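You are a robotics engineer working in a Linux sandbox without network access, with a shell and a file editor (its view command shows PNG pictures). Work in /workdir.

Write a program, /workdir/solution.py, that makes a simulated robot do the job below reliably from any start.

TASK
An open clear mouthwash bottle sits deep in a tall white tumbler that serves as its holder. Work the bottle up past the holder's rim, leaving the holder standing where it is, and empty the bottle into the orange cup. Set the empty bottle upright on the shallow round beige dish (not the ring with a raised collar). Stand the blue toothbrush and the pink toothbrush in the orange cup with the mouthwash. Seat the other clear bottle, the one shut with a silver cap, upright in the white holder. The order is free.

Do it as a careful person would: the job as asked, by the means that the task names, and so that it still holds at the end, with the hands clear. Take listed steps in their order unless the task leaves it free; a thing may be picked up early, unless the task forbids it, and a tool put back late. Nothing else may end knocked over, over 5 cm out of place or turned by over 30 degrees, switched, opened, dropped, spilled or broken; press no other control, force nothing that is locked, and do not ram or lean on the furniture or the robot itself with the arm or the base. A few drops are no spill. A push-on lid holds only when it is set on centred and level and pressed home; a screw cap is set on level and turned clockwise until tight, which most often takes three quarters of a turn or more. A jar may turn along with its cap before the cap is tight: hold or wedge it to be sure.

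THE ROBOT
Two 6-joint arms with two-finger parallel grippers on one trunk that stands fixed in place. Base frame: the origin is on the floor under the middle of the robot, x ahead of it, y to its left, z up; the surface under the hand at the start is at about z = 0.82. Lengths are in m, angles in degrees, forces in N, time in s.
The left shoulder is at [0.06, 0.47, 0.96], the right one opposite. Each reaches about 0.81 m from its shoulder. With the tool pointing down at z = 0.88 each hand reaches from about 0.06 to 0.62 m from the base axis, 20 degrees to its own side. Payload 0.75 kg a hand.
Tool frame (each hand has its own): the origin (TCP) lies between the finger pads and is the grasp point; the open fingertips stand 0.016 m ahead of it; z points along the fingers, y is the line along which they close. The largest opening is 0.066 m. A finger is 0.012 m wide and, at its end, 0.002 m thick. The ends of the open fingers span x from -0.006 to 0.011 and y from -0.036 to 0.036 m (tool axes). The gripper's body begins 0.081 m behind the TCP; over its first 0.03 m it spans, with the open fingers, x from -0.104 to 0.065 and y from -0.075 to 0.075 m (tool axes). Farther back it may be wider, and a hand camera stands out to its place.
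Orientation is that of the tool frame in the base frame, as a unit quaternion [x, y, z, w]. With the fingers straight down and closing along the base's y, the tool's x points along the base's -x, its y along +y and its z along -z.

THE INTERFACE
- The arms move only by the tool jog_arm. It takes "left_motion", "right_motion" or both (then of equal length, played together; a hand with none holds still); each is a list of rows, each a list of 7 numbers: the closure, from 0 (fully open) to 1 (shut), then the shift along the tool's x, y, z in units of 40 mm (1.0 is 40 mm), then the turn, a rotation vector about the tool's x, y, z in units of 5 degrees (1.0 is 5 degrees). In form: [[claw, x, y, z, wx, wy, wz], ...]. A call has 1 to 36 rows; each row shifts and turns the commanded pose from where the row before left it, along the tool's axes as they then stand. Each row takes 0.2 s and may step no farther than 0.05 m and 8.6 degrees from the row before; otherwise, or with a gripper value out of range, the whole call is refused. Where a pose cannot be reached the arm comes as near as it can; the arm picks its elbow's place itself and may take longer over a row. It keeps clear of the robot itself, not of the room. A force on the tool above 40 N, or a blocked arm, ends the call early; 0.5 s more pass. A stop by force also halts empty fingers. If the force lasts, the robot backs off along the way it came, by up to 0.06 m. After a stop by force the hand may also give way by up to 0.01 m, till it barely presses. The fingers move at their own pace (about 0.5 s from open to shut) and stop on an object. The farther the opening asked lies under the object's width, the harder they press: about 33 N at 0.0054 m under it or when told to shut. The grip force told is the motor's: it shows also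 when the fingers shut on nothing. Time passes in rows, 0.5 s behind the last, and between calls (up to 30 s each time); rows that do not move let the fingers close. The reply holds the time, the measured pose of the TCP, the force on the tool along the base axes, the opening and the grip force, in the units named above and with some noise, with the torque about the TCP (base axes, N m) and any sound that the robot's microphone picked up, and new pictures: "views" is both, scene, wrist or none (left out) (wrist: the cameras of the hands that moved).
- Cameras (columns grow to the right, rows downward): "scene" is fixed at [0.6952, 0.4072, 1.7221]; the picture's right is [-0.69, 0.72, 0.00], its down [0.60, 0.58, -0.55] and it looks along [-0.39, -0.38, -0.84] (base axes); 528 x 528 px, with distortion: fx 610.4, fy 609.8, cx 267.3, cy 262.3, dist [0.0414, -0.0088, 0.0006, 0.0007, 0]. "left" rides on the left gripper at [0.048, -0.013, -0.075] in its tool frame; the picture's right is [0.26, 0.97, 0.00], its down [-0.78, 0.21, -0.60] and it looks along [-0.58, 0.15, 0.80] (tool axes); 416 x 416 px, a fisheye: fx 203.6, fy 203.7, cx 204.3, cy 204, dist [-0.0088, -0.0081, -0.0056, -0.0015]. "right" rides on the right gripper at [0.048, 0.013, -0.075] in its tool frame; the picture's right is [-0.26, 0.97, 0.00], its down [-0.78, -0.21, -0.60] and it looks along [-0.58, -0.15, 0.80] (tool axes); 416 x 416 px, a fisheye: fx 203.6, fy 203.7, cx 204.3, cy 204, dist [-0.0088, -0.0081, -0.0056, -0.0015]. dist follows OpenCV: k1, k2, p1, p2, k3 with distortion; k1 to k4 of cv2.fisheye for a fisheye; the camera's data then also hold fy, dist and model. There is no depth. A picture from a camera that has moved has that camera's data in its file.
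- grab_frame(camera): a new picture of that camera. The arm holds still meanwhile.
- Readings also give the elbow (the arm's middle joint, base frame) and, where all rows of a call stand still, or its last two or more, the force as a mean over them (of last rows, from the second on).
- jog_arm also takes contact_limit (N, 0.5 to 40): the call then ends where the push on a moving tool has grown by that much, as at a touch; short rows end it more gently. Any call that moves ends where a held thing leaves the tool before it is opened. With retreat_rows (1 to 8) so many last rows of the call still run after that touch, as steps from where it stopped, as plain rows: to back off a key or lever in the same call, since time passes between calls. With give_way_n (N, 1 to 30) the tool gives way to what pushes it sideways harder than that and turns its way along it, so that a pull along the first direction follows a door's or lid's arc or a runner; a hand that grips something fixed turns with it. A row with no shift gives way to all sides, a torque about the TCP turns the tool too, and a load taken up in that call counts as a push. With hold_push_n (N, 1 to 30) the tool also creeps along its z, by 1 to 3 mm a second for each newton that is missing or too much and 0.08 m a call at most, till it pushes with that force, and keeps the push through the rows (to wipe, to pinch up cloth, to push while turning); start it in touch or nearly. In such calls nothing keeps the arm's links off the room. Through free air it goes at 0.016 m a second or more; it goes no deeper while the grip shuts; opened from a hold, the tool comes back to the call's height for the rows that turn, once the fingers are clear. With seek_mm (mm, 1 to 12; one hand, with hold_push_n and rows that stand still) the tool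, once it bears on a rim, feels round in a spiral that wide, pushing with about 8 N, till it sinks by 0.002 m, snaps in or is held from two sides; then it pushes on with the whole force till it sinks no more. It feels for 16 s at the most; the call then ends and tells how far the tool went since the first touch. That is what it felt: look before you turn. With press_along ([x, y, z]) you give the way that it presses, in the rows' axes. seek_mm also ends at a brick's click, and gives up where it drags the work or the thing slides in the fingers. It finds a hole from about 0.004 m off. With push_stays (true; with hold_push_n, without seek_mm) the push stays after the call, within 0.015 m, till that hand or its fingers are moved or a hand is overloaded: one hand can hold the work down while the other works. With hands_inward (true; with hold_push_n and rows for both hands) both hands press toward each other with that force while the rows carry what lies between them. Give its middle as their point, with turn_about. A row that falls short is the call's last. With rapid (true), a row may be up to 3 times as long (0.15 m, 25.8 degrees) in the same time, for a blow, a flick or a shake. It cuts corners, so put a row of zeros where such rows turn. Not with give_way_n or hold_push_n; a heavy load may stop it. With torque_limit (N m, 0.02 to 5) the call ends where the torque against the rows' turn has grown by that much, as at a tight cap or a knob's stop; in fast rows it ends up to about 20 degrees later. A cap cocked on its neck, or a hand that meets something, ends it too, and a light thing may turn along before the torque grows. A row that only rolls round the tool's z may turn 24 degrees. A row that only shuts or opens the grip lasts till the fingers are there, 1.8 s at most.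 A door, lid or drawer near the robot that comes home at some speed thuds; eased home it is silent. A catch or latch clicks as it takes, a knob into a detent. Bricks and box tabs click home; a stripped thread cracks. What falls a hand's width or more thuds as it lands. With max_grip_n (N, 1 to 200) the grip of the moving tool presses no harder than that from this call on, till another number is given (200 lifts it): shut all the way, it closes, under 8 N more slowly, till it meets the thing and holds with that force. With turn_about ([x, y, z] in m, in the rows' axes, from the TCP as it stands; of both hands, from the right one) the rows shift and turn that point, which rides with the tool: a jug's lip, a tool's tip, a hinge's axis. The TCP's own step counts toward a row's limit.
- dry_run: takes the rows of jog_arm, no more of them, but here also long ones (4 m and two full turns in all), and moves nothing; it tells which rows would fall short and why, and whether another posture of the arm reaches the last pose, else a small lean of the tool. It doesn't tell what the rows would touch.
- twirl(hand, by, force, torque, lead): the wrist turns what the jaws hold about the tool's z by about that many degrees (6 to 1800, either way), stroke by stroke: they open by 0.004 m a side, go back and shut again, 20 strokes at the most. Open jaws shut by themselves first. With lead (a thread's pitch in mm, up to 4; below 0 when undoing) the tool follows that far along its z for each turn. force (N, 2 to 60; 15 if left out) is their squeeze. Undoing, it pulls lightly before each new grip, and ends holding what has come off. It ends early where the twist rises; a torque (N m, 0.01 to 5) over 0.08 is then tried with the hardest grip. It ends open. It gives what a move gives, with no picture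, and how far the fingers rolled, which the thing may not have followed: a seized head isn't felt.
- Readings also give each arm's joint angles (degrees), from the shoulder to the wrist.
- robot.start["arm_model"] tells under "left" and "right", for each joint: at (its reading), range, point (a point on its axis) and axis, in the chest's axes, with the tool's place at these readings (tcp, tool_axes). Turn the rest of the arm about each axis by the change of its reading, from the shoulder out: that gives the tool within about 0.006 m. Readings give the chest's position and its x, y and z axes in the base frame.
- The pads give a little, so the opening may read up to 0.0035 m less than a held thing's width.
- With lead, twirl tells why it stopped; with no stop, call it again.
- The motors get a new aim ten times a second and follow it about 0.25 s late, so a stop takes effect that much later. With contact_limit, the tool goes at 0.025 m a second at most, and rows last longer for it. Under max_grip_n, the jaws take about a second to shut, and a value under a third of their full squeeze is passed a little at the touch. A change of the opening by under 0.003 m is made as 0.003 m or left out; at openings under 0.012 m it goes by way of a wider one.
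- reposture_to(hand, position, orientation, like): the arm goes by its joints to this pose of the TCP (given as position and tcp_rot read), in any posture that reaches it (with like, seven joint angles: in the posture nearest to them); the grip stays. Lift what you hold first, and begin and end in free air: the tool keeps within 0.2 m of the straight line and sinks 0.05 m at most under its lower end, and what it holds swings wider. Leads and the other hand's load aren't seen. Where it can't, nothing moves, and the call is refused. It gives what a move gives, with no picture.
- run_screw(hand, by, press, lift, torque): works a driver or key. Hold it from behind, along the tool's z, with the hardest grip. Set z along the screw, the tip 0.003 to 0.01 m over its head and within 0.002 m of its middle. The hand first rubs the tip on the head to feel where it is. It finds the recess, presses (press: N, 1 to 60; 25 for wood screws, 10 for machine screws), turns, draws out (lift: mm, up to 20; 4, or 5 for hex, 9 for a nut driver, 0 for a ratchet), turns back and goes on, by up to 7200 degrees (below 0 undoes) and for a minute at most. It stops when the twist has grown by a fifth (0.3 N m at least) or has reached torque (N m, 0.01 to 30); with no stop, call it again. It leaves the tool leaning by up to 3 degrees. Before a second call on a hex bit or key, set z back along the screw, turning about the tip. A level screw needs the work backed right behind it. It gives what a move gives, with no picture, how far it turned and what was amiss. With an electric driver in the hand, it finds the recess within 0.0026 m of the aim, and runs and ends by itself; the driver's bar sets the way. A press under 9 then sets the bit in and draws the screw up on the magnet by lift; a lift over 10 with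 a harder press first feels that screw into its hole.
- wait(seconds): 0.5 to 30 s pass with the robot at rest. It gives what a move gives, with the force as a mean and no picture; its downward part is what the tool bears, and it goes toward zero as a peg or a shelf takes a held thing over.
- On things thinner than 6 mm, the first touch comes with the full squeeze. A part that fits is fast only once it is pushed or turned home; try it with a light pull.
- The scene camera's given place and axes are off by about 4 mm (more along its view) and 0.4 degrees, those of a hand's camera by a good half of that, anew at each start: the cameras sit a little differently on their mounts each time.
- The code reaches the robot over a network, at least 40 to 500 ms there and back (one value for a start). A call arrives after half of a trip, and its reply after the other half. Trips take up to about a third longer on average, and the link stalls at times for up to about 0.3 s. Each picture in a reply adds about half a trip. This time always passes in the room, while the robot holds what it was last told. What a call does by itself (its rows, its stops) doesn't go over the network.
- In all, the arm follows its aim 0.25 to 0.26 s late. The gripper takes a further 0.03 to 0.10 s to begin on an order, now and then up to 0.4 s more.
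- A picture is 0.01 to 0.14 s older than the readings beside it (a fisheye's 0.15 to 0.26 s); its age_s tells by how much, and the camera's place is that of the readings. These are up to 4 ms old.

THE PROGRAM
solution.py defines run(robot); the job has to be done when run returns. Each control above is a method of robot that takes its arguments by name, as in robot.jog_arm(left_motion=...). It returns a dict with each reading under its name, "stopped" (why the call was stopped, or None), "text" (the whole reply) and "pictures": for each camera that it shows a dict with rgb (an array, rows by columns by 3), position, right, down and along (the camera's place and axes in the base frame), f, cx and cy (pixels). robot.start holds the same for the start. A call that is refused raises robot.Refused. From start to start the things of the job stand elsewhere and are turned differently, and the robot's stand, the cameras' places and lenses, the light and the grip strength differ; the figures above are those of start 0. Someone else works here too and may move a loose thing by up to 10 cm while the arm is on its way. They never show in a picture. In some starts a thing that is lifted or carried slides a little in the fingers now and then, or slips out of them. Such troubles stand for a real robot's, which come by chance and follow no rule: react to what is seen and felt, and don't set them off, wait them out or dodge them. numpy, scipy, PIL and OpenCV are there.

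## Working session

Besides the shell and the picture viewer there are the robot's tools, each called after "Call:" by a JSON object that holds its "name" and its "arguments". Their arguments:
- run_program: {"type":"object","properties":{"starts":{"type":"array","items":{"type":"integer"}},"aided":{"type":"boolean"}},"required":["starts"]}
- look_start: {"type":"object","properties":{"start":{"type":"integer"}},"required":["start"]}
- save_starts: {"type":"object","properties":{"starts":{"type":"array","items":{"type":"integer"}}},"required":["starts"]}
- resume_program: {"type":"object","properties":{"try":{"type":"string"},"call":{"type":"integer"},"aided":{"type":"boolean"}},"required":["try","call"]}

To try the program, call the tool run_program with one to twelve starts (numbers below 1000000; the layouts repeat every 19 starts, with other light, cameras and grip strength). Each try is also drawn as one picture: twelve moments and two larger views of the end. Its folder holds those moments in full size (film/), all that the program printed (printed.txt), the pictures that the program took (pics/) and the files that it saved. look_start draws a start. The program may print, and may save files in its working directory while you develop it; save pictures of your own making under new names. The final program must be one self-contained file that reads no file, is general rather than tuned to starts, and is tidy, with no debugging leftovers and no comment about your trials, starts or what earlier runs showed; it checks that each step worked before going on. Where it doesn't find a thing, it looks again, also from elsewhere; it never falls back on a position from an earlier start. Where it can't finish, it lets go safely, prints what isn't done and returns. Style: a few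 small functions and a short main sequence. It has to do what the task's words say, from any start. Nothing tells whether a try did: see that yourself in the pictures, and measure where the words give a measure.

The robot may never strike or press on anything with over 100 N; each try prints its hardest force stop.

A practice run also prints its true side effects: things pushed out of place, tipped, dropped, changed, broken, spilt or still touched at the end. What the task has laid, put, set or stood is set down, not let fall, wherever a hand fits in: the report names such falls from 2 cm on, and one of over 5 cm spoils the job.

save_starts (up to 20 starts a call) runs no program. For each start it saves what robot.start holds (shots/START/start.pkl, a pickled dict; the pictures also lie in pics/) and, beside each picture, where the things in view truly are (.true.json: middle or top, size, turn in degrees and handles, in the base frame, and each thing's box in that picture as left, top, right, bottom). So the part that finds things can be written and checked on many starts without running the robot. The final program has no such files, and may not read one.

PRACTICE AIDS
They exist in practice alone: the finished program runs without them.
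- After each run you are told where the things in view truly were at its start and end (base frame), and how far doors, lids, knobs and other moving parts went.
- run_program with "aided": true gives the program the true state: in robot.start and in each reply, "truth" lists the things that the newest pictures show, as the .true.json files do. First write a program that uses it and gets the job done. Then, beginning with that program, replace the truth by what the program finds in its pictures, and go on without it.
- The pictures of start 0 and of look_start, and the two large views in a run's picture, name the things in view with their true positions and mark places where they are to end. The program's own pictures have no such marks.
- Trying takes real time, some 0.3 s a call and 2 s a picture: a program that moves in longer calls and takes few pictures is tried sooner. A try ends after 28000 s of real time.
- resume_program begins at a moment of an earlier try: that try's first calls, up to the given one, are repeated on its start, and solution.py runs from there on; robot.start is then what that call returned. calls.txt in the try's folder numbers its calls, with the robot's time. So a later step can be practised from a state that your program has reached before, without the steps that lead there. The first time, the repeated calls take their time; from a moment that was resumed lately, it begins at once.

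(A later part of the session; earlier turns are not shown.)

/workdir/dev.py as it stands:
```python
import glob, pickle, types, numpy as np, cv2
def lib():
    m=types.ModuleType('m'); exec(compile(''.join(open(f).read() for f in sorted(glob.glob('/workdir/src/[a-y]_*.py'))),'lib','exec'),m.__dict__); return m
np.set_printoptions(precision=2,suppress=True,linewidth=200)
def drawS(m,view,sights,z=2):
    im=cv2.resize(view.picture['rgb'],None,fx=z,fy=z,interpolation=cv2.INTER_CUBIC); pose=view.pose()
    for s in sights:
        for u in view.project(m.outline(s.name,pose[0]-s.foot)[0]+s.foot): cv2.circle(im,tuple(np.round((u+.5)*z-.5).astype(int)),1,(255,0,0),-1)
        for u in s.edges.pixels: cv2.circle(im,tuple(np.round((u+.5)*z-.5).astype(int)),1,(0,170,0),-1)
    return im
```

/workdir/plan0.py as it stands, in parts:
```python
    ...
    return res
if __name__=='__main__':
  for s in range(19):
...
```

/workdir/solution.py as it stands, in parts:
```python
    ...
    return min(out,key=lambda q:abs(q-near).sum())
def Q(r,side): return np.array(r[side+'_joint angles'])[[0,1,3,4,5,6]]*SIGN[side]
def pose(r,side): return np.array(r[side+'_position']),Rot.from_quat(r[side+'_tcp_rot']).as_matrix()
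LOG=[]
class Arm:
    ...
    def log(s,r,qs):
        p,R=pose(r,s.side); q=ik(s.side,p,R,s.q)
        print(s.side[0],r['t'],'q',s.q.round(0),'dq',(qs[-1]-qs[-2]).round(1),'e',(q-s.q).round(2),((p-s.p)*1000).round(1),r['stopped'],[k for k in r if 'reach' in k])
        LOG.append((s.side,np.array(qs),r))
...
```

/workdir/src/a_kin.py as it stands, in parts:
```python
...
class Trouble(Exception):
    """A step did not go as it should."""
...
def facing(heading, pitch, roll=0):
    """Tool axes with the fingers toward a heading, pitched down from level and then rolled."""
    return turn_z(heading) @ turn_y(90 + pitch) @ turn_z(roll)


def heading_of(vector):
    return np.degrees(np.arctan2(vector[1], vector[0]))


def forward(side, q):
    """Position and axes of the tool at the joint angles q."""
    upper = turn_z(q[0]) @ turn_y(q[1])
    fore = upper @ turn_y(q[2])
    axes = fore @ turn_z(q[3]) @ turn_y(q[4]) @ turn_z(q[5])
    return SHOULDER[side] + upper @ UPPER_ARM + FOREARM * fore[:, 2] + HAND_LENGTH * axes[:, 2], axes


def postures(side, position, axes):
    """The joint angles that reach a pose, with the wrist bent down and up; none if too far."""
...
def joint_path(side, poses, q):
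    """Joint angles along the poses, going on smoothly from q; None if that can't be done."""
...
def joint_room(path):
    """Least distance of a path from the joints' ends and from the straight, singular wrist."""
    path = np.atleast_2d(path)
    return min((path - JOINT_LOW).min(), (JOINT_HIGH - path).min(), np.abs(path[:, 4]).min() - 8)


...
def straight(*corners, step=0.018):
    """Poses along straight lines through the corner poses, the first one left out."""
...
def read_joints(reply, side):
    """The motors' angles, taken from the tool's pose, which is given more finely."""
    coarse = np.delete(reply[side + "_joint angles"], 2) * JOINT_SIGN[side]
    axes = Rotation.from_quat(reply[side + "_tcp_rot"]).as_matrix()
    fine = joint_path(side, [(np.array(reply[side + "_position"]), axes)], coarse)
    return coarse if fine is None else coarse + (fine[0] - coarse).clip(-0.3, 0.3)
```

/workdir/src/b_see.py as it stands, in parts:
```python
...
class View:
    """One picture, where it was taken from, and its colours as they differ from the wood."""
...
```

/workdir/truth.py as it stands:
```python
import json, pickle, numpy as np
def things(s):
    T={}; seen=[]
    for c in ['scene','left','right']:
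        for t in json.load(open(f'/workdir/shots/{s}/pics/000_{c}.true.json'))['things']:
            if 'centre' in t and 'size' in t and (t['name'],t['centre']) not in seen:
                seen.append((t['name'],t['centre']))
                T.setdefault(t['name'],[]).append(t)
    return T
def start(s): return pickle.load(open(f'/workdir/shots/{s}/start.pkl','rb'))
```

View /workdir/v/a.png

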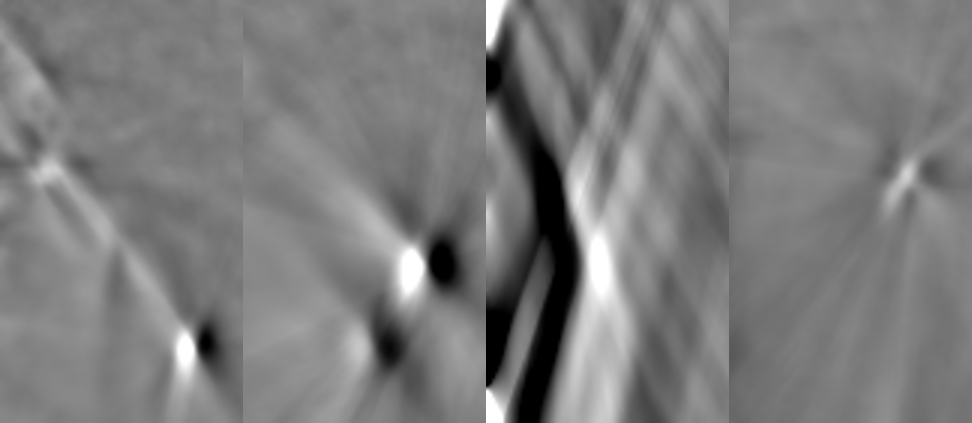

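```bash
cd /workdir; cat > src/c_arm.py <<'E'


# ---------------------------------------------------------------- moving

FRICTION = np.array([0.08, 0.76, 0.36, 0.2, 0.24, 0.16])  # how far a moving joint trails its aim
SAG = np.array([0.0, 0.2, 0.33, 0.0, 0.05, 0.0])


class Arm:
    """One arm, steered by its true joint angles."""

    def __init__(self, robot, side, errors):
        self.robot, self.side, self.errors = robot, side, errors
        self.closure, self.lead, self.trim = 0.0, np.zeros(6), -SAG
        self.note(robot.start)
        self.aim, self.sent = self.joints, forward(side, self.read)

    def note(self, reply):
        self.reply, self.read = reply, read_joints(reply, self.side)

    @property
    def joints(self):
        return self.read + self.errors[self.side][6:]

    @property
    def pose(self):
        return forward(self.side, self.joints)

    @property
    def width(self):
        return self.reply[self.side + "_width"]

    def order(self, q):
        """The joint angles to ask for so that the arm comes to q."""
        self.lead = np.clip(self.lead + 8 * (q - self.aim), -FRICTION, FRICTION)
        self.aim = q
        return q - self.errors[self.side][6:] + self.lead + self.trim

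    def travel(self, q):
        """Go through free air to the joint angles q."""
        asked = self.order(q)
        position, axes = forward(self.side, asked)
        self.note(self.robot.reposture_to(
            hand=self.side, position=position.tolist(), orientation=Rotation.from_matrix(axes).as_quat().tolist(),
            like=np.insert(asked * JOINT_SIGN[self.side], 2, 0).tolist()))
        self.sent = position, axes

    def follow(self, path, **options):
        """Jog along a path of joint angles."""
        rows = []
        for q in path:
            (p0, r0), (p1, r1) = self.sent, forward(self.side, self.order(q))
            turn = Rotation.from_matrix(r0.T @ r1).as_rotvec()
            count = int(max(np.linalg.norm(p1 - p0) / 0.045, np.degrees(np.linalg.norm(turn)) / 8)) + 1
            for k in range(count):
                axes = r0 @ Rotation.from_rotvec(turn * k / count).as_matrix()
                rows.append([self.closure, *(axes.T @ (p1 - p0) / count / 0.04), *(np.degrees(turn) / count / 5)])
            self.sent = p1, r1
        for chunk in np.array_split(np.array(rows), (len(rows) + 35) // 36):
            self.note(self.robot.jog_arm(**{self.side + "_motion": chunk.tolist()}, views="none", **options))
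            if self.reply["stopped"] or any("out of reach" in key for key in self.reply):
                self.aim, self.sent = self.joints, forward(self.side, self.read)
                raise Trouble(f"the {self.side} arm was stopped: {self.reply['stopped']}")

    def settle(self):
        """Take out what is left between the aim and the readings."""
        for _ in range(4):
            miss = self.aim - self.joints
            if np.linalg.norm(forward(self.side, self.aim)[0] - self.pose[0]) < 0.0012:
                return
            self.trim = np.clip(self.trim + 0.8 * miss, -SAG - 1.5, -SAG + 1.5)
            self.follow([self.aim] * 2)

    def move(self, *corners, step=0.018, **options):
        """Go along straight lines through the corner poses."""
        path = joint_path(self.side, straight(forward(self.side, self.aim), *corners, step=step), self.aim)
        if path is None or joint_room(path) < 0:
            raise Trouble(f"the {self.side} arm can't go that way")
        self.follow(path, **options)

    def shift(self, by, **options):
        position, axes = forward(self.side, self.aim)
        self.move((position + by, axes), **options)

    def grip(self, closure, **options):
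        self.closure = closure
        self.follow([self.aim] * 2, **options)

    def look(self):
        self.note(self.robot.grab_frame(camera=self.side))
        return View(self.reply, self.side, self.errors)


def viewpoint(side, target, distance, pitch, swing=0, roll=0):
    """Joint angles that show the target above the fingers; swing turns the hand off the arm's plane."""
    for pitch in range(pitch, 30, -5):
        axes = facing(heading_of(target - SHOULDER[side]) + swing, pitch, roll)
        position = target - axes @ (MOUNT[side][0] + distance * np.array([-0.2, 0, 0.98]))
        for q in postures(side, position, axes):
            if joint_room(q) > 4:
                return q
    raise Trouble(f"the {side} hand can't look there")
E
cat > src/z_dev.py <<'E'


import pickle, traceback
np.set_printoptions(precision=2, suppress=True, linewidth=200)


class Logged:
    def __init__(self, robot):
        self._r, self.start, self.Refused, self.log = robot, robot.start, robot.Refused, []

    def __getattr__(self, name):
        def call(**k):
            try:
                r = getattr(self._r, name)(**k)
            except self._r.Refused as e:
                self.log.append((name, k, str(e)))
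                raise
            self.log.append((name, k, r))
            return r
        return call


_run = run


def run(robot):
    w = Logged(robot)
    try:
        _run(w)
    except Exception:
        print(traceback.format_exc()[-900:])
    pickle.dump((robot.start, w.log), open('log.pkl', 'wb'))
E
cat > p_tour.py <<'E'


def run(robot):
    errors = {k: np.zeros(len(v)) for k, v in ERROR_SIZE.items()}
    R, L = Arm(robot, 'right', errors), Arm(robot, 'left', errors)
    T = {}
    def truth(r):
        for t in r.get('truth', []):
            if 'size' in t: T.setdefault(t['name'], {})[round(t['centre'][0], 2)] = np.array(t['centre'])
    truth(robot.start)
    park = lambda a: a.travel(np.array([0., -15, 95, 0, 75, 0]))
    park(L); park(R)
    truth(robot.grab_frame(camera='scene'))
    for a, plan in ((R, [((.36, -.25), .40, 75, 0, -20), ((.37, -.08), .40, 75, 0, -45), ((.37, -.04), .32, 55, 20, 40), ((.37, -.08), .33, 70, -35, 0), ((.36, 0), .34, 45, -10, -40)]),
                    (L, [((.35, .22), .38, 80, 0, 0), ((.37, .02), .38, 75, 0, 45), ((.37, 0), .32, 55, -20, -40), ((.37, .02), .32, 65, 35, 0)])):
        for xy, d, p, s, r in plan:
            q = viewpoint(a.side, np.r_[xy, .86], d, p, s, r); a.travel(q); a.look(); truth(a.reply)
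            print(a.side[0], q.round(), a.pose[0], a.joints - q)
        if a is R:
            for n, z in (('face toner bottle', .93), ('toothbrush tumbler', .94), ('soil pipe dust cap', .9)):
                for d, p, s in ((.27, 70, 0), (.19, 70, 0), (.22, 50, 20)):
                    try: a.travel(viewpoint(a.side, np.r_[list(T[n].values())[0][:2], z], d+(.03 if z < .92 else 0), p, s)); a.look()
                    except (Trouble, KeyError) as e: print(e)
        else:
            for c in T.get('toothbrush', {}).values():
                q = postures('left', c + [0, .02, .09], facing(-90, 65))[0]; a.travel(q); a.look()
        park(a)
E
cat > build.sh <<'E'
#!/bin/bash
# build.sh [probe files]: dev build with logging
cd /workdir; cat src/[a-y]_*.py "$@" src/z_dev.py > solution.py; python -m py_compile solution.py && wc -l solution.py
E
chmod +x build.sh; ./build.sh p_tour.py; python - <<'E'
from dev import *
m=lib()
for side,plan in (('right', [((.36, -.25), .40, 75, 0, -20), ((.37, -.08), .40, 75, 0, -45), ((.37, -.04), .32, 55, 20, 40), ((.37, -.08), .33, 70, -35, 0), ((.36, 0), .34, 45, -10, -40)]),
                    ('left', [((.35, .22), .38, 80, 0, 0), ((.37, .02), .38, 75, 0, 45), ((.37, 0), .32, 55, -20, -40), ((.37, .02), .32, 65, 35, 0)])):
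    for xy,d,p,s,r in plan:
        q=m.viewpoint(side,np.r_[xy,.86],d,p,s,r); P,R=m.forward(side,q); print(q.round(),P,np.degrees(np.arcsin(-R[2,2])).round())
print(m.forward('right',np.array([0., -15, 95, 0, 75, 0])))
E
```

```text
511 solution.py
[ 30. -25.  96.   2.  94. -26.] [ 0.29 -0.33  1.16] 75.0
[ 46.   2.  69.   1.  94. -50.] [ 0.34 -0.17  1.16] 75.0
[ 36. -12. 113.  26.  53.  -9.] [ 0.33 -0.19  1.04] 55.0
[ 65.   0.  87. -15.  80.  50.] [ 0.28 -0.12  1.09] 70.0
[ 66. -22. 128. -24.  33.  -6.] [ 0.25 -0.15  1.04] 45.0
[-38. -15.  90.  -0.  95.   3.] [0.3  0.28 1.15] 80.0
[-51.  13.  58.  -1.  94.  49.] [0.34 0.11 1.14] 75.0
[-40.  -6. 107. -25.  52.   7.] [0.33 0.15 1.04] 55.0
[-71.   6.  85.  20.  74. -53.] [0.27 0.07 1.07] 65.0
(array([ 0.42, -0.47,  1.14]), array([[-0.91,  0.  ,  0.42],
       [ 0.  ,  1.  ,  0.  ],
       [-0.42,  0.  , -0.91]]))
```

Call:
{"name": "run_program", "arguments": {"starts": [1,2,3,4,5,6,7,8,10,11,12,13], "aided": true}}

```text
start 1: the program ran to its end; ended at 0 s after 0 calls; force stops 0; side effects: none; picture: runs/004_start1/film.png
truly, at the start (base frame, m): mouthwash bottle middle [0.32, -0.02, 0.894], turned 90.0 degrees; bleed cup middle [0.33, 0.096, 0.865], turned 154.0 degrees; soil pipe dust cap middle [0.42, -0.076, 0.828], turned -1.0 degrees; toothbrush middle [0.264, 0.306, 0.825], turned 162.0 degrees; bleed cup top [0.33, 0.096, 0.824], turned 154.0 degrees; toothbrush middle [0.364, 0.306, 0.825], turned 161.0 degrees; face toner bottle middle [0.268, -0.247, 0.881], turned -126.0 degrees; tumbler top [0.32, -0.02, 0.825], turned 90.0 degrees; lid middle [0.268, -0.247, 0.938], turned -126.0 degrees; toothbrush tumbler middle [0.32, -0.02, 0.869], turned 90.0 degrees; detail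 scrubbing brush middle [0.501, -0.43, 0.827], turned 95.0 degrees; lid middle [0.42, -0.29, 0.828], turned 90.0 degrees; toilet floor flange middle [0.535, 0.25, 0.84], turned 90.0 degrees; cistern fill nozzle middle [0.56, -0.52, 0.841], turned 90.0 degrees; new tap cartridge middle [0.58, -0.41, 0.848], turned 90.0 degrees; flush valve flapper middle [0.515, 0.077, 0.835], turned 120.0 degrees
truly, at the end (base frame, m): mouthwash bottle middle [0.32, -0.02, 0.894], turned 90.0 degrees; bleed cup middle [0.33, 0.096, 0.865], turned 154.0 degrees; soil pipe dust cap middle [0.42, -0.076, 0.828], turned -1.0 degrees; toothbrush middle [0.264, 0.306, 0.825], turned 162.0 degrees; bleed cup top [0.33, 0.096, 0.824], turned 154.0 degrees; toothbrush middle [0.364, 0.306, 0.825], turned 161.0 degrees; face toner bottle middle [0.268, -0.247, 0.881], turned -126.0 degrees; tumbler top [0.32, -0.02, 0.825], turned 90.0 degrees; lid middle [0.268, -0.247, 0.938], turned -126.0 degrees; toothbrush tumbler middle [0.32, -0.02, 0.869], turned 90.0 degrees; detail scrubbing brush middle [0.501, -0.43, 0.827], turned 95.0 degrees; lid middle [0.42, -0.29, 0.828], turned 90.0 degrees; toilet floor flange middle [0.535, 0.25, 0.84], turned 90.0 degrees; cistern fill nozzle middle [0.56, -0.52, 0.841], turned 90.0 degrees; new tap cartridge middle [0.58, -0.41, 0.848], turned 90.0 degrees; flush valve flapper middle [0.515, 0.077, 0.835], turned 120.0 degrees
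Traceback (most recent call last):
  File "solution.py", line 508, in run
    _run(w)
    ~~~~^^^
  File "solution.py", line 462, in run
    truth(robot.start)
    ~~~~~^^^^^^^^^^^^^
  File "solution.py", line 461, in truth
    if 'size' in t: T.setdefault(t['name'], {})[round(t['centre'][0], 2)] = np.array(t['centre'])
                                                                                     ~^^^^^^^^^^
KeyError: 'centre'

start 2: the program ran to its end; ended at 0 s after 0 calls; force stops 0; side effects: none; picture: runs/004_start2/film.png
truly, at the start (base frame, m): mouthwash bottle middle [0.32, -0.07, 0.894], turned 90.0 degrees; bleed cup middle [0.326, 0.057, 0.865], turned -100.0 degrees; soil pipe dust cap middle [0.322, -0.246, 0.828], turned -12.0 degrees; toothbrush middle [0.264, 0.257, 0.825], turned 162.0 degrees; bleed cup top [0.326, 0.057, 0.824], turned -100.0 degrees; toothbrush middle [0.364, 0.257, 0.825], turned 161.0 degrees; face toner bottle middle [0.319, -0.355, 0.881], turned 68.0 degrees; tumbler top [0.32, -0.07, 0.825], turned 90.0 degrees; toothbrush tumbler middle [0.32, -0.07, 0.869], turned 90.0 degrees; lid middle [0.319, -0.355, 0.938], turned 68.0 degrees; screwdriver switch middle [0.523, -0.16, 0.862], slid to 0.0 (shut 0.0, open 0.014); flush valve flapper middle [0.515, 0.027, 0.835], turned 120.0 degrees; cordless screwdriver middle [0.521, -0.23, 0.837], turned 90.0 degrees; toilet floor flange middle [0.535, 0.2, 0.84], turned 90.0 degrees; lid middle [0.42, -0.34, 0.828], turned 90.0 degrees
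truly, at the end (base frame, m): mouthwash bottle middle [0.32, -0.07, 0.894], turned 90.0 degrees; bleed cup middle [0.326, 0.057, 0.865], turned -100.0 degrees; soil pipe dust cap middle [0.322, -0.246, 0.828], turned -12.0 degrees; toothbrush middle [0.264, 0.257, 0.825], turned 162.0 degrees; bleed cup top [0.326, 0.057, 0.824], turned -100.0 degrees; toothbrush middle [0.364, 0.257, 0.825], turned 161.0 degrees; face toner bottle middle [0.319, -0.355, 0.881], turned 68.0 degrees; tumbler top [0.32, -0.07, 0.825], turned 90.0 degrees; toothbrush tumbler middle [0.32, -0.07, 0.869], turned 90.0 degrees; lid middle [0.319, -0.355, 0.938], turned 68.0 degrees; screwdriver switch middle [0.523, -0.16, 0.862], slid to 0.0 (shut 0.0, open 0.014); flush valve flapper middle [0.515, 0.027, 0.835], turned 120.0 degrees; cordless screwdriver middle [0.521, -0.23, 0.837], turned 90.0 degrees; toilet floor flange middle [0.535, 0.2, 0.84], turned 90.0 degrees; lid middle [0.42, -0.34, 0.828], turned 90.0 degrees
truly, parts that move: screwdriver switch slides from 0 (shut) to 14 (open) mm: 0 at the start, 0 to 0 on the way, 0 at the end
Traceback (most recent call last):
  File "solution.py", line 508, in run
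    _run(w)
    ~~~~^^^
  File "solution.py", line 462, in run
    truth(robot.start)
    ~~~~~^^^^^^^^^^^^^
  File "solution.py", line 461, in truth
    if 'size' in t: T.setdefault(t['name'], {})[round(t['centre'][0], 2)] = np.array(t['centre'])
                                                                                     ~^^^^^^^^^^
KeyError: 'centre'

start 3: the program ran to its end; ended at 0 s after 0 calls; force stops 0; side effects: none; picture: runs/004_start3/film.png
truly, at the start (base frame, m): mouthwash bottle middle [0.32, -0.12, 0.894], turned 90.0 degrees; bleed cup middle [0.295, 0.04, 0.865], turned 152.0 degrees; soil pipe dust cap middle [0.404, -0.237, 0.828], turned -114.0 degrees; toothbrush middle [0.264, 0.207, 0.825], turned 162.0 degrees; bleed cup top [0.295, 0.04, 0.824], turned 152.0 degrees; toothbrush middle [0.364, 0.207, 0.825], turned 161.0 degrees; face toner bottle middle [0.288, -0.377, 0.881], turned 4.0 degrees; tumbler top [0.32, -0.12, 0.825], turned 90.0 degrees; lid middle [0.288, -0.377, 0.938], turned 4.0 degrees; toothbrush tumbler middle [0.32, -0.12, 0.869], turned 90.0 degrees; screwdriver switch middle [0.523, -0.21, 0.862], slid to 0.0 (shut 0.0, open 0.014); sponge middle [0.37, 0.65, 0.836]; sealant pot middle [0.52, 0.43, 0.84], turned 90.0 degrees; cordless screwdriver middle [0.521, -0.28, 0.837], turned 90.0 degrees; damp timber batten middle [0.505, 0.56, 0.832], turned 90.0 degrees; lid middle [0.42, -0.39, 0.828], turned 90.0 degrees
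truly, at the end (base frame, m): mouthwash bottle middle [0.32, -0.12, 0.894], turned 90.0 degrees; bleed cup middle [0.295, 0.04, 0.865], turned 152.0 degrees; soil pipe dust cap middle [0.404, -0.237, 0.828], turned -114.0 degrees; toothbrush middle [0.264, 0.207, 0.825], turned 162.0 degrees; bleed cup top [0.295, 0.04, 0.824], turned 152.0 degrees; toothbrush middle [0.364, 0.207, 0.825], turned 161.0 degrees; face toner bottle middle [0.288, -0.377, 0.881], turned 4.0 degrees; tumbler top [0.32, -0.12, 0.825], turned 90.0 degrees; lid middle [0.288, -0.377, 0.938], turned 4.0 degrees; toothbrush tumbler middle [0.32, -0.12, 0.869], turned 90.0 degrees; screwdriver switch middle [0.523, -0.21, 0.862], slid to 0.0 (shut 0.0, open 0.014); sponge middle [0.37, 0.65, 0.836]; sealant pot middle [0.52, 0.43, 0.84], turned 90.0 degrees; cordless screwdriver middle [0.521, -0.28, 0.837], turned 90.0 degrees; damp timber batten middle [0.505, 0.56, 0.832], turned 90.0 degrees; lid middle [0.42, -0.39, 0.828], turned 90.0 degrees
truly, parts that move: screwdriver switch slides from 0 (shut) to 14 (open) mm: 0 at the start, 0 to 0 on the way, 0 at the end
Traceback (most recent call last):
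  File "solution.py", line 508, in run
    _run(w)
    ~~~~^^^
  File "solution.py", line 462, in run
    truth(robot.start)
    ~~~~~^^^^^^^^^^^^^
  File "solution.py", line 461, in truth
    if 'size' in t: T.setdefault(t['name'], {})[round(t['centre'][0], 2)] = np.array(t['centre'])
                                                                                     ~^^^^^^^^^^
KeyError: 'centre'

start 4: the program ran to its end; ended at 0 s after 0 calls; force stops 0; side effects: none; picture: runs/004_start4/film.png
truly, at the start (base frame, m): mouthwash bottle middle [0.32, -0.07, 0.894], turned 90.0 degrees; bleed cup middle [0.313, 0.043, 0.865], turned -162.0 degrees; soil pipe dust cap middle [0.403, -0.236, 0.828], turned 64.0 degrees; toothbrush middle [0.264, 0.257, 0.825], turned 162.0 degrees; bleed cup top [0.313, 0.043, 0.824], turned -162.0 degrees; toothbrush middle [0.364, 0.257, 0.825], turned 161.0 degrees; face toner bottle middle [0.278, -0.157, 0.881], turned -23.0 degrees; tumbler top [0.32, -0.07, 0.825], turned 90.0 degrees; lid middle [0.278, -0.157, 0.938], turned -23.0 degrees; toothbrush tumbler middle [0.32, -0.07, 0.869], turned 90.0 degrees; screwdriver switch middle [0.523, -0.16, 0.862], slid to 0.0 (shut 0.0, open 0.014); cordless screwdriver middle [0.521, -0.23, 0.837], turned 90.0 degrees; lid middle [0.42, -0.34, 0.828], turned 90.0 degrees; flush valve flapper middle [0.515, 0.027, 0.835], turned 120.0 degrees; toilet floor flange middle [0.535, 0.2, 0.84], turned 90.0 degrees
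truly, at the end (base frame, m): mouthwash bottle middle [0.32, -0.07, 0.894], turned 90.0 degrees; bleed cup middle [0.313, 0.043, 0.865], turned -162.0 degrees; soil pipe dust cap middle [0.403, -0.236, 0.828], turned 64.0 degrees; toothbrush middle [0.264, 0.257, 0.825], turned 162.0 degrees; bleed cup top [0.313, 0.043, 0.824], turned -162.0 degrees; toothbrush middle [0.364, 0.257, 0.825], turned 161.0 degrees; face toner bottle middle [0.278, -0.157, 0.881], turned -23.0 degrees; tumbler top [0.32, -0.07, 0.825], turned 90.0 degrees; lid middle [0.278, -0.157, 0.938], turned -23.0 degrees; toothbrush tumbler middle [0.32, -0.07, 0.869], turned 90.0 degrees; screwdriver switch middle [0.523, -0.16, 0.862], slid to 0.0 (shut 0.0, open 0.014); cordless screwdriver middle [0.521, -0.23, 0.837], turned 90.0 degrees; lid middle [0.42, -0.34, 0.828], turned 90.0 degrees; flush valve flapper middle [0.515, 0.027, 0.835], turned 120.0 degrees; toilet floor flange middle [0.535, 0.2, 0.84], turned 90.0 degrees
truly, parts that move: screwdriver switch slides from 0 (shut) to 14 (open) mm: 0 at the start, 0 to 0 on the way, 0 at the end
Traceback (most recent call last):
  File "solution.py", line 508, in run
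    _run(w)
    ~~~~^^^
  File "solution.py", line 462, in run
    truth(robot.start)
    ~~~~~^^^^^^^^^^^^^
  File "solution.py", line 461, in truth
    if 'size' in t: T.setdefault(t['name'], {})[round(t['centre'][0], 2)] = np.array(t['centre'])
                                                                                     ~^^^^^^^^^^
KeyError: 'centre'

start 5: the program ran to its end; ended at 0 s after 0 calls; force stops 0; side effects: none; picture: runs/004_start5/film.png
truly, at the start (base frame, m): mouthwash bottle middle [0.32, -0.07, 0.894], turned 90.0 degrees; bleed cup middle [0.291, 0.108, 0.865], turned 110.0 degrees; soil pipe dust cap middle [0.421, -0.103, 0.828], turned 179.0 degrees; toothbrush middle [0.264, 0.256, 0.825], turned 162.0 degrees; bleed cup top [0.291, 0.108, 0.824], turned 110.0 degrees; toothbrush middle [0.364, 0.256, 0.825], turned 161.0 degrees; face toner bottle middle [0.297, -0.273, 0.881], turned -37.0 degrees; tumbler top [0.32, -0.07, 0.825], turned 90.0 degrees; lid middle [0.297, -0.273, 0.938], turned -37.0 degrees; toothbrush tumbler middle [0.32, -0.07, 0.869], turned 90.0 degrees; screwdriver switch middle [0.523, -0.161, 0.862], slid to 0.0 (shut 0.0, open 0.014); toilet floor flange middle [0.535, 0.2, 0.84], turned 90.0 degrees; battery pack middle [0.53, 0.35, 0.851], turned 90.0 degrees; flush valve flapper middle [0.515, 0.027, 0.835], turned 120.0 degrees; cordless screwdriver middle [0.521, -0.23, 0.837], turned 90.0 degrees; lid middle [0.42, -0.34, 0.828], turned 90.0 degrees
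truly, at the end (base frame, m): mouthwash bottle middle [0.32, -0.07, 0.894], turned 90.0 degrees; bleed cup middle [0.291, 0.108, 0.865], turned 110.0 degrees; soil pipe dust cap middle [0.421, -0.103, 0.828], turned 179.0 degrees; toothbrush middle [0.264, 0.256, 0.825], turned 162.0 degrees; bleed cup top [0.291, 0.108, 0.824], turned 110.0 degrees; toothbrush middle [0.364, 0.256, 0.825], turned 161.0 degrees; face toner bottle middle [0.297, -0.273, 0.881], turned -37.0 degrees; tumbler top [0.32, -0.07, 0.825], turned 90.0 degrees; lid middle [0.297, -0.273, 0.938], turned -37.0 degrees; toothbrush tumbler middle [0.32, -0.07, 0.869], turned 90.0 degrees; screwdriver switch middle [0.523, -0.161, 0.862], slid to 0.0 (shut 0.0, open 0.014); toilet floor flange middle [0.535, 0.2, 0.84], turned 90.0 degrees; battery pack middle [0.53, 0.35, 0.851], turned 90.0 degrees; flush valve flapper middle [0.515, 0.027, 0.835], turned 120.0 degrees; cordless screwdriver middle [0.521, -0.23, 0.837], turned 90.0 degrees; lid middle [0.42, -0.34, 0.828], turned 90.0 degrees
truly, parts that move: screwdriver switch slides from 0 (shut) to 14 (open) mm: 0 at the start, 0 to 0 on the way, 0 at the end
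Traceback (most recent call last):
  File "solution.py", line 508, in run
    _run(w)
    ~~~~^^^
  File "solution.py", line 462, in run
    truth(robot.start)
    ~~~~~^^^^^^^^^^^^^
  File "solution.py", line 461, in truth
    if 'size' in t: T.setdefault(t['name'], {})[round(t['centre'][0], 2)] = np.array(t['centre'])
                                                                                     ~^^^^^^^^^^
KeyError: 'centre'

start 6: the program ran to its end; ended at 0 s after 0 calls; force stops 0; side effects: none; picture: runs/004_start6/film.png
truly, at the start (base frame, m): mouthwash bottle middle [0.37, -0.12, 0.894], turned 90.0 degrees; bleed cup middle [0.42, -0.011, 0.865], turned 24.0 degrees; soil pipe dust cap middle [0.47, -0.22, 0.828], turned 90.0 degrees; toothbrush middle [0.314, 0.207, 0.825], turned 162.0 degrees; bleed cup top [0.42, -0.011, 0.824], turned 24.0 degrees; toothbrush middle [0.414, 0.207, 0.825], turned 161.0 degrees; face toner bottle middle [0.362, -0.203, 0.881], turned -106.0 degrees; tumbler top [0.37, -0.12, 0.825], turned 90.0 degrees; lid middle [0.362, -0.203, 0.938], turned -106.0 degrees; toothbrush tumbler middle [0.37, -0.12, 0.869], turned 90.0 degrees; screwdriver switch middle [0.573, -0.21, 0.862], slid to 0.0 (shut 0.0, open 0.014)
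truly, at the end (base frame, m): mouthwash bottle middle [0.37, -0.12, 0.894], turned 90.0 degrees; bleed cup middle [0.42, -0.011, 0.865], turned 24.0 degrees; soil pipe dust cap middle [0.47, -0.22, 0.828], turned 90.0 degrees; toothbrush middle [0.314, 0.207, 0.825], turned 162.0 degrees; bleed cup top [0.42, -0.011, 0.824], turned 24.0 degrees; toothbrush middle [0.414, 0.207, 0.825], turned 161.0 degrees; face toner bottle middle [0.362, -0.203, 0.881], turned -106.0 degrees; tumbler top [0.37, -0.12, 0.825], turned 90.0 degrees; lid middle [0.362, -0.203, 0.938], turned -106.0 degrees; toothbrush tumbler middle [0.37, -0.12, 0.869], turned 90.0 degrees; screwdriver switch middle [0.573, -0.21, 0.862], slid to 0.0 (shut 0.0, open 0.014)
truly, parts that move: screwdriver switch slides from 0 (shut) to 14 (open) mm: 0 at the start, 0 to 0 on the way, 0 at the end
Traceback (most recent call last):
  File "solution.py", line 508, in run
    _run(w)
    ~~~~^^^
  File "solution.py", line 462, in run
    truth(robot.start)
    ~~~~~^^^^^^^^^^^^^
  File "solution.py", line 461, in truth
    if 'size' in t: T.setdefault(t['name'], {})[round(t['centre'][0], 2)] = np.array(t['centre'])
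                                                                                     ~^^^^^^^^^^
KeyError: 'centre'

start 7: the program ran to its end; ended at 0 s after 0 calls; force stops 0; side effects: none; picture: runs/004_start7/film.png
truly, at the start (base frame, m): mouthwash bottle middle [0.32, -0.02, 0.894], turned 90.0 degrees; bleed cup middle [0.381, 0.119, 0.865], turned -96.0 degrees; soil pipe dust cap middle [0.427, -0.106, 0.828], turned -98.0 degrees; toothbrush middle [0.264, 0.306, 0.825], turned 162.0 degrees; bleed cup top [0.381, 0.119, 0.824], turned -96.0 degrees; toothbrush middle [0.364, 0.306, 0.825], turned 161.0 degrees; face toner bottle middle [0.348, -0.222, 0.881], turned 55.0 degrees; tumbler top [0.32, -0.02, 0.825], turned 90.0 degrees; lid middle [0.348, -0.222, 0.938], turned 55.0 degrees; toothbrush tumbler middle [0.32, -0.02, 0.869], turned 90.0 degrees; detail scrubbing brush middle [0.501, -0.43, 0.827], turned 95.0 degrees; lid middle [0.42, -0.29, 0.828], turned 90.0 degrees; cistern fill nozzle middle [0.56, -0.52, 0.841], turned 90.0 degrees; new tap cartridge middle [0.58, -0.41, 0.848], turned 90.0 degrees; flush valve flapper middle [0.515, 0.077, 0.835], turned 120.0 degrees; shower rose middle [0.56, -0.605, 0.84], turned 90.0 degrees
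truly, at the end (base frame, m): mouthwash bottle middle [0.32, -0.02, 0.894], turned 90.0 degrees; bleed cup middle [0.381, 0.119, 0.865], turned -96.0 degrees; soil pipe dust cap middle [0.427, -0.106, 0.828], turned -98.0 degrees; toothbrush middle [0.264, 0.306, 0.825], turned 162.0 degrees; bleed cup top [0.381, 0.119, 0.824], turned -96.0 degrees; toothbrush middle [0.364, 0.306, 0.825], turned 161.0 degrees; face toner bottle middle [0.348, -0.222, 0.881], turned 55.0 degrees; tumbler top [0.32, -0.02, 0.825], turned 90.0 degrees; lid middle [0.348, -0.222, 0.938], turned 55.0 degrees; toothbrush tumbler middle [0.32, -0.02, 0.869], turned 90.0 degrees; detail scrubbing brush middle [0.501, -0.43, 0.827], turned 95.0 degrees; lid middle [0.42, -0.29, 0.828], turned 90.0 degrees; cistern fill nozzle middle [0.56, -0.52, 0.841], turned 90.0 degrees; new tap cartridge middle [0.58, -0.41, 0.848], turned 90.0 degrees; flush valve flapper middle [0.515, 0.077, 0.835], turned 120.0 degrees; shower rose middle [0.56, -0.605, 0.84], turned 90.0 degrees
Traceback (most recent call last):
  File "solution.py", line 508, in run
    _run(w)
    ~~~~^^^
  File "solution.py", line 462, in run
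    truth(robot.start)
    ~~~~~^^^^^^^^^^^^^
  File "solution.py", line 461, in truth
    if 'size' in t: T.setdefault(t['name'], {})[round(t['centre'][0], 2)] = np.array(t['centre'])
                                                                                     ~^^^^^^^^^^
KeyError: 'centre'

start 8: the program ran to its end; ended at 0 s after 0 calls; force stops 0; side effects: none; picture: runs/004_start8/film.png
truly, at the start (base frame, m): mouthwash bottle middle [0.32, -0.02, 0.894], turned 90.0 degrees; bleed cup middle [0.274, 0.1, 0.865], turned -108.0 degrees; soil pipe dust cap middle [0.408, -0.183, 0.828], turned -20.0 degrees; toothbrush middle [0.264, 0.306, 0.825], turned 162.0 degrees; bleed cup top [0.274, 0.1, 0.824], turned -108.0 degrees; toothbrush middle [0.364, 0.306, 0.825], turned 161.0 degrees; face toner bottle middle [0.238, -0.263, 0.881], turned 152.0 degrees; tumbler top [0.32, -0.02, 0.825], turned 90.0 degrees; lid middle [0.238, -0.263, 0.938], turned 152.0 degrees; toothbrush tumbler middle [0.32, -0.02, 0.869], turned 90.0 degrees; screwdriver switch middle [0.523, -0.111, 0.862], slid to 0.0 (shut 0.0, open 0.014); cordless screwdriver middle [0.521, -0.18, 0.837], turned 90.0 degrees; lid middle [0.42, -0.29, 0.828], turned 90.0 degrees; toilet floor flange middle [0.535, 0.25, 0.84], turned 90.0 degrees; flush valve flapper middle [0.515, 0.077, 0.835], turned 120.0 degrees; battery pack middle [0.53, 0.4, 0.851], turned 90.0 degrees
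truly, at the end (base frame, m): mouthwash bottle middle [0.32, -0.02, 0.894], turned 90.0 degrees; bleed cup middle [0.274, 0.1, 0.865], turned -108.0 degrees; soil pipe dust cap middle [0.408, -0.183, 0.828], turned -20.0 degrees; toothbrush middle [0.264, 0.306, 0.825], turned 162.0 degrees; bleed cup top [0.274, 0.1, 0.824], turned -108.0 degrees; toothbrush middle [0.364, 0.306, 0.825], turned 161.0 degrees; face toner bottle middle [0.238, -0.263, 0.881], turned 152.0 degrees; tumbler top [0.32, -0.02, 0.825], turned 90.0 degrees; lid middle [0.238, -0.263, 0.938], turned 152.0 degrees; toothbrush tumbler middle [0.32, -0.02, 0.869], turned 90.0 degrees; screwdriver switch middle [0.523, -0.111, 0.862], slid to 0.0 (shut 0.0, open 0.014); cordless screwdriver middle [0.521, -0.18, 0.837], turned 90.0 degrees; lid middle [0.42, -0.29, 0.828], turned 90.0 degrees; toilet floor flange middle [0.535, 0.25, 0.84], turned 90.0 degrees; flush valve flapper middle [0.515, 0.077, 0.835], turned 120.0 degrees; battery pack middle [0.53, 0.4, 0.851], turned 90.0 degrees
truly, parts that move: screwdriver switch slides from 0 (shut) to 14 (open) mm: 0 at the start, 0 to 0 on the way, 0 at the end
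Traceback (most recent call last):
  File "solution.py", line 508, in run
    _run(w)
    ~~~~^^^
  File "solution.py", line 462, in run
    truth(robot.start)
    ~~~~~^^^^^^^^^^^^^
  File "solution.py", line 461, in truth
    if 'size' in t: T.setdefault(t['name'], {})[round(t['centre'][0], 2)] = np.array(t['centre'])
                                                                                     ~^^^^^^^^^^
KeyError: 'centre'

start 10: the program ran to its end; ended at 0 s after 0 calls; force stops 0; side effects: none; picture: runs/004_start10/film.png
truly, at the start (base frame, m): mouthwash bottle middle [0.32, -0.12, 0.894], turned 90.0 degrees; bleed cup middle [0.382, -0.005, 0.865], turned 75.0 degrees; soil pipe dust cap middle [0.298, -0.261, 0.828], turned -38.0 degrees; toothbrush middle [0.264, 0.206, 0.825], turned 162.0 degrees; bleed cup top [0.382, -0.005, 0.824], turned 75.0 degrees; toothbrush middle [0.364, 0.206, 0.825], turned 161.0 degrees; face toner bottle middle [0.245, -0.406, 0.881], turned 167.0 degrees; tumbler top [0.32, -0.12, 0.825], turned 90.0 degrees; lid middle [0.245, -0.406, 0.938], turned 167.0 degrees; toothbrush tumbler middle [0.32, -0.12, 0.869], turned 90.0 degrees; sponge middle [0.37, 0.65, 0.836]; sealant pot middle [0.52, 0.43, 0.84], turned 90.0 degrees; screwdriver switch middle [0.523, -0.211, 0.862], slid to 0.0 (shut 0.0, open 0.014); lid middle [0.42, -0.39, 0.828], turned 90.0 degrees; damp timber batten middle [0.505, 0.56, 0.832], turned 90.0 degrees; cordless screwdriver middle [0.521, -0.28, 0.837], turned 90.0 degrees
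truly, at the end (base frame, m): mouthwash bottle middle [0.32, -0.12, 0.894], turned 90.0 degrees; bleed cup middle [0.382, -0.005, 0.865], turned 75.0 degrees; soil pipe dust cap middle [0.298, -0.261, 0.828], turned -38.0 degrees; toothbrush middle [0.264, 0.206, 0.825], turned 162.0 degrees; bleed cup top [0.382, -0.005, 0.824], turned 75.0 degrees; toothbrush middle [0.364, 0.206, 0.825], turned 161.0 degrees; face toner bottle middle [0.245, -0.406, 0.881], turned 167.0 degrees; tumbler top [0.32, -0.12, 0.825], turned 90.0 degrees; lid middle [0.245, -0.406, 0.938], turned 167.0 degrees; toothbrush tumbler middle [0.32, -0.12, 0.869], turned 90.0 degrees; sponge middle [0.37, 0.65, 0.836]; sealant pot middle [0.52, 0.43, 0.84], turned 90.0 degrees; screwdriver switch middle [0.523, -0.211, 0.862], slid to 0.0 (shut 0.0, open 0.014); lid middle [0.42, -0.39, 0.828], turned 90.0 degrees; damp timber batten middle [0.505, 0.56, 0.832], turned 90.0 degrees; cordless screwdriver middle [0.521, -0.28, 0.837], turned 90.0 degrees
truly, parts that move: screwdriver switch slides from 0 (shut) to 14 (open) mm: 0 at the start, 0 to 0 on the way, 0 at the end
Traceback (most recent call last):
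  File "solution.py", line 508, in run
    _run(w)
    ~~~~^^^
  File "solution.py", line 462, in run
    truth(robot.start)
    ~~~~~^^^^^^^^^^^^^
  File "solution.py", line 461, in truth
    if 'size' in t: T.setdefault(t['name'], {})[round(t['centre'][0], 2)] = np.array(t['centre'])
                                                                                     ~^^^^^^^^^^
KeyError: 'centre'

start 11: the program ran to its end; ended at 0 s after 0 calls; force stops 0; side effects: none; picture: runs/004_start11/film.png
truly, at the start (base frame, m): mouthwash bottle middle [0.32, -0.12, 0.894], turned 90.0 degrees; bleed cup middle [0.342, 0.021, 0.865], turned 34.0 degrees; soil pipe dust cap middle [0.306, -0.26, 0.828], turned -4.0 degrees; toothbrush middle [0.264, 0.206, 0.825], turned 162.0 degrees; bleed cup top [0.342, 0.021, 0.824], turned 34.0 degrees; toothbrush middle [0.364, 0.206, 0.825], turned 161.0 degrees; face toner bottle middle [0.348, -0.374, 0.881], turned 152.0 degrees; tumbler top [0.32, -0.12, 0.825], turned 90.0 degrees; lid middle [0.348, -0.374, 0.938], turned 152.0 degrees; toothbrush tumbler middle [0.32, -0.12, 0.869], turned 90.0 degrees; screwdriver switch middle [0.523, -0.211, 0.862], slid to 0.0 (shut 0.0, open 0.014); sponge middle [0.37, 0.65, 0.836]; sealant pot middle [0.52, 0.43, 0.84], turned 90.0 degrees; damp timber batten middle [0.505, 0.56, 0.832], turned 90.0 degrees; cordless screwdriver middle [0.521, -0.28, 0.837], turned 90.0 degrees; lid middle [0.42, -0.39, 0.828], turned 90.0 degrees
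truly, at the end (base frame, m): mouthwash bottle middle [0.32, -0.12, 0.894], turned 90.0 degrees; bleed cup middle [0.342, 0.021, 0.865], turned 34.0 degrees; soil pipe dust cap middle [0.306, -0.26, 0.828], turned -4.0 degrees; toothbrush middle [0.264, 0.206, 0.825], turned 162.0 degrees; bleed cup top [0.342, 0.021, 0.824], turned 34.0 degrees; toothbrush middle [0.364, 0.206, 0.825], turned 161.0 degrees; face toner bottle middle [0.348, -0.374, 0.881], turned 152.0 degrees; tumbler top [0.32, -0.12, 0.825], turned 90.0 degrees; lid middle [0.348, -0.374, 0.938], turned 152.0 degrees; toothbrush tumbler middle [0.32, -0.12, 0.869], turned 90.0 degrees; screwdriver switch middle [0.523, -0.211, 0.862], slid to 0.0 (shut 0.0, open 0.014); sponge middle [0.37, 0.65, 0.836]; sealant pot middle [0.52, 0.43, 0.84], turned 90.0 degrees; damp timber batten middle [0.505, 0.56, 0.832], turned 90.0 degrees; cordless screwdriver middle [0.521, -0.28, 0.837], turned 90.0 degrees; lid middle [0.42, -0.39, 0.828], turned 90.0 degrees
truly, parts that move: screwdriver switch slides from 0 (shut) to 14 (open) mm: 0 at the start, 0 to 0 on the way, 0 at the end
Traceback (most recent call last):
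  File "solution.py", line 508, in run
    _run(w)
    ~~~~^^^
  File "solution.py", line 462, in run
    truth(robot.start)
    ~~~~~^^^^^^^^^^^^^
  File "solution.py", line 461, in truth
    if 'size' in t: T.setdefault(t['name'], {})[round(t['centre'][0], 2)] = np.array(t['centre'])
                                                                                     ~^^^^^^^^^^
KeyError: 'centre'

start 12: the program ran to its end; ended at 0 s after 0 calls; force stops 0; side effects: none; picture: runs/004_start12/film.png
truly, at the start (base frame, m): mouthwash bottle middle [0.32, -0.02, 0.894], turned 90.0 degrees; bleed cup middle [0.288, 0.083, 0.865], turned -16.0 degrees; soil pipe dust cap middle [0.38, -0.165, 0.828], turned -87.0 degrees; toothbrush middle [0.264, 0.306, 0.825], turned 162.0 degrees; bleed cup top [0.288, 0.083, 0.824], turned -16.0 degrees; toothbrush middle [0.364, 0.306, 0.825], turned 161.0 degrees; face toner bottle middle [0.27, -0.123, 0.881], turned 10.0 degrees; tumbler top [0.32, -0.02, 0.825], turned 90.0 degrees; lid middle [0.27, -0.123, 0.938], turned 10.0 degrees; toothbrush tumbler middle [0.32, -0.02, 0.869], turned 90.0 degrees; screwdriver switch middle [0.523, -0.111, 0.862], slid to 0.0 (shut 0.0, open 0.014); cordless screwdriver middle [0.521, -0.18, 0.837], turned 90.0 degrees; lid middle [0.42, -0.29, 0.828], turned 90.0 degrees; flush valve flapper middle [0.515, 0.077, 0.835], turned 120.0 degrees; toilet floor flange middle [0.535, 0.25, 0.84], turned 90.0 degrees
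truly, at the end (base frame, m): mouthwash bottle middle [0.32, -0.02, 0.894], turned 90.0 degrees; bleed cup middle [0.288, 0.083, 0.865], turned -16.0 degrees; soil pipe dust cap middle [0.38, -0.165, 0.828], turned -87.0 degrees; toothbrush middle [0.264, 0.306, 0.825], turned 162.0 degrees; bleed cup top [0.288, 0.083, 0.824], turned -16.0 degrees; toothbrush middle [0.364, 0.306, 0.825], turned 161.0 degrees; face toner bottle middle [0.27, -0.123, 0.881], turned 10.0 degrees; tumbler top [0.32, -0.02, 0.825], turned 90.0 degrees; lid middle [0.27, -0.123, 0.938], turned 10.0 degrees; toothbrush tumbler middle [0.32, -0.02, 0.869], turned 90.0 degrees; screwdriver switch middle [0.523, -0.111, 0.862], slid to 0.0 (shut 0.0, open 0.014); cordless screwdriver middle [0.521, -0.18, 0.837], turned 90.0 degrees; lid middle [0.42, -0.29, 0.828], turned 90.0 degrees; flush valve flapper middle [0.515, 0.077, 0.835], turned 120.0 degrees; toilet floor flange middle [0.535, 0.25, 0.84], turned 90.0 degrees
truly, parts that move: screwdriver switch slides from 0 (shut) to 14 (open) mm: 0 at the start, 0 to 0 on the way, 0 at the end
Traceback (most recent call last):
  File "solution.py", line 508, in run
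    _run(w)
    ~~~~^^^
  File "solution.py", line 462, in run
    truth(robot.start)
    ~~~~~^^^^^^^^^^^^^
  File "solution.py", line 461, in truth
    if 'size' in t: T.setdefault(t['name'], {})[round(t['centre'][0], 2)] = np.array(t['centre'])
                                                                                     ~^^^^^^^^^^
KeyError: 'centre'

start 13: the program ran to its end; ended at 0 s after 0 calls; force stops 0; side effects: none; picture: runs/004_start13/film.png
truly, at the start (base frame, m): mouthwash bottle middle [0.37, -0.07, 0.894], turned 90.0 degrees; bleed cup middle [0.437, 0.083, 0.865], turned -6.0 degrees; soil pipe dust cap middle [0.352, -0.181, 0.828], turned -85.0 degrees; toothbrush middle [0.314, 0.256, 0.825], turned 162.0 degrees; toothbrush middle [0.414, 0.256, 0.825], turned 161.0 degrees; face toner bottle middle [0.27, -0.296, 0.881], turned 84.0 degrees; tumbler top [0.37, -0.07, 0.825], turned 90.0 degrees; lid middle [0.27, -0.296, 0.938], turned 84.0 degrees; toothbrush tumbler middle [0.37, -0.07, 0.869], turned 90.0 degrees; screwdriver switch middle [0.573, -0.161, 0.862], slid to 0.0 (shut 0.0, open 0.014)
truly, at the end (base frame, m): mouthwash bottle middle [0.37, -0.07, 0.894], turned 90.0 degrees; bleed cup middle [0.437, 0.083, 0.865], turned -6.0 degrees; soil pipe dust cap middle [0.352, -0.181, 0.828], turned -85.0 degrees; toothbrush middle [0.314, 0.256, 0.825], turned 162.0 degrees; toothbrush middle [0.414, 0.256, 0.825], turned 161.0 degrees; face toner bottle middle [0.27, -0.296, 0.881], turned 84.0 degrees; tumbler top [0.37, -0.07, 0.825], turned 90.0 degrees; lid middle [0.27, -0.296, 0.938], turned 84.0 degrees; toothbrush tumbler middle [0.37, -0.07, 0.869], turned 90.0 degrees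; screwdriver switch middle [0.573, -0.161, 0.862], slid to 0.0 (shut 0.0, open 0.014)
truly, parts that move: screwdriver switch slides from 0 (shut) to 14 (open) mm: 0 at the start, 0 to 0 on the way, 0 at the end
Traceback (most recent call last):
  File "solution.py", line 508, in run
    _run(w)
    ~~~~^^^
  File "solution.py", line 462, in run
    truth(robot.start)
    ~~~~~^^^^^^^^^^^^^
  File "solution.py", line 461, in truth
    if 'size' in t: T.setdefault(t['name'], {})[round(t['centre'][0], 2)] = np.array(t['centre'])
                                                                                     ~^^^^^^^^^^
KeyError: 'centre'
```

```bash
cd /workdir; rm -rf runs/004_*; sed -i "s/if 'size' in t:/if 'size' in t and 'centre' in t:/" p_tour.py; ./build.sh p_tour.py
cat > fake.py <<'E'
"""Kinematic stand-in for smoke tests: perfect arms, stale pictures."""
import sys, json, copy, numpy as np, types, os
from scipy.spatial.transform import Rotation as Rot
from truth import start
class Refused(Exception): pass
class Fake:
    Refused=Refused
    def __init__(s,m,n):
        s.m=m; s.start=start(n); s.start['truth']=[t for c in ('scene','left','right') for t in json.load(open(f'/workdir/shots/{n}/pics/000_{c}.true.json'))['things']]
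        s.q={a:m.read_joints(s.start,a) for a in('left','right')}; s.w={a:.066 for a in s.q}; s.n=0; s.t=0
    def reply(s,cams=()):
        r=dict(s.start); r['stopped']=None; r['pictures']={c:s.start['pictures'][c] for c in cams}; s.n+=1; r['t']=s.t
        for a,q in s.q.items():
            p,R=s.m.forward(a,q); r[a+'_position']=list(p); r[a+'_tcp_rot']=list(Rot.from_matrix(R).as_quat()); r[a+'_joint angles']=list(np.insert(q*s.m.JOINT_SIGN[a],2,0)); r[a+'_width']=s.w[a]
        return r
    def grab_frame(s,camera): return s.reply([camera])
    def wait(s,seconds): s.t+=seconds; return s.reply()
    def reposture_to(s,hand,position,orientation,like): s.q[hand]=np.delete(like,2)*s.m.JOINT_SIGN[hand]; s.t+=2; return s.reply()
    def jog_arm(s,left_motion=None,right_motion=None,views='none',**k):
        for a,rows in(('left',left_motion),('right',right_motion)):
            if rows is None: continue
            assert 1<=len(rows)<=36; json.dumps(rows); p,R=s.m.forward(a,s.q[a])
            for c,*v in rows:
                v=np.array(v); assert 0<=c<=1 and np.linalg.norm(v[:3])<=1.25 and np.linalg.norm(v[3:])<=8.6/5
                p=p+R@v[:3]*.04; R=R@Rot.from_rotvec(np.radians(v[3:]*5)).as_matrix(); s.q[a]=s.m.joint_path(a,[(p,R)],s.q[a])[0]; s.w[a]=max(.066*(1-c),getattr(s,'held',.024)); s.t+=.2
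        return s.reply()
def load(f='/workdir/solution.py'):
    m=types.ModuleType('sol'); sys.modules['sol']=m; exec(compile(open(f).read(),f,'exec'),m.__dict__); return m
if __name__=='__main__':
    m=load(); os.chdir('/tmp')
    for n in sys.argv[1:]: f=Fake(m,int(n)); m.run(f); print('calls',f.n)
E
python fake.py 1 | tail -12; python - <<'E'
import re
s=open('/workdir/p_tour.py').read().replace("            print(a.side[0], q.round(), a.pose[0], a.joints - q)\n","")
open('/workdir/p_tour.py','w').write(s)
E
./build.sh p_tour.py
```

```text
511 solution.py
r [ 30. -25.  96.   2.  94. -26.] [ 0.28 -0.33  1.16] [ 0.08 -0.96  0.03  0.2   0.19 -0.16]
r [ 46.   2.  69.   1.  94. -50.] [ 0.34 -0.17  1.16] [ 0.08  0.56 -0.69 -0.2   0.19 -0.16]
r [ 36. -12. 113.  26.  53.  -9.] [ 0.33 -0.19  1.05] [-0.08 -0.96  0.03  0.2  -0.29  0.16]
r [ 65.   0.  87. -15.  80.  50.] [ 0.28 -0.12  1.09] [ 0.08  0.56 -0.69 -0.2   0.19  0.16]
r [ 66. -22. 128. -24.  33.  -6.] [ 0.25 -0.15  1.04] [ 0.08 -0.96  0.03 -0.2  -0.29 -0.16]
l [-38. -15.  90.  -0.  95.   3.] [0.3  0.28 1.16] [-0.08 -0.96 -0.69 -0.2   0.19  0.16]
l [-51.  13.  58.  -1.  94.  49.] [0.35 0.1  1.14] [-0.08  0.56 -0.69 -0.2  -0.29  0.16]
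l [-40.  -6. 107. -25.  52.   7.] [0.33 0.15 1.05] [ 0.08 -0.96  0.03 -0.2  -0.29 -0.16]
l [-71.   6.  85.  20.  74. -53.] [0.27 0.07 1.07] [-0.08  0.56 -0.69  0.2   0.19 -0.16]
calls 45
510 solution.py
```

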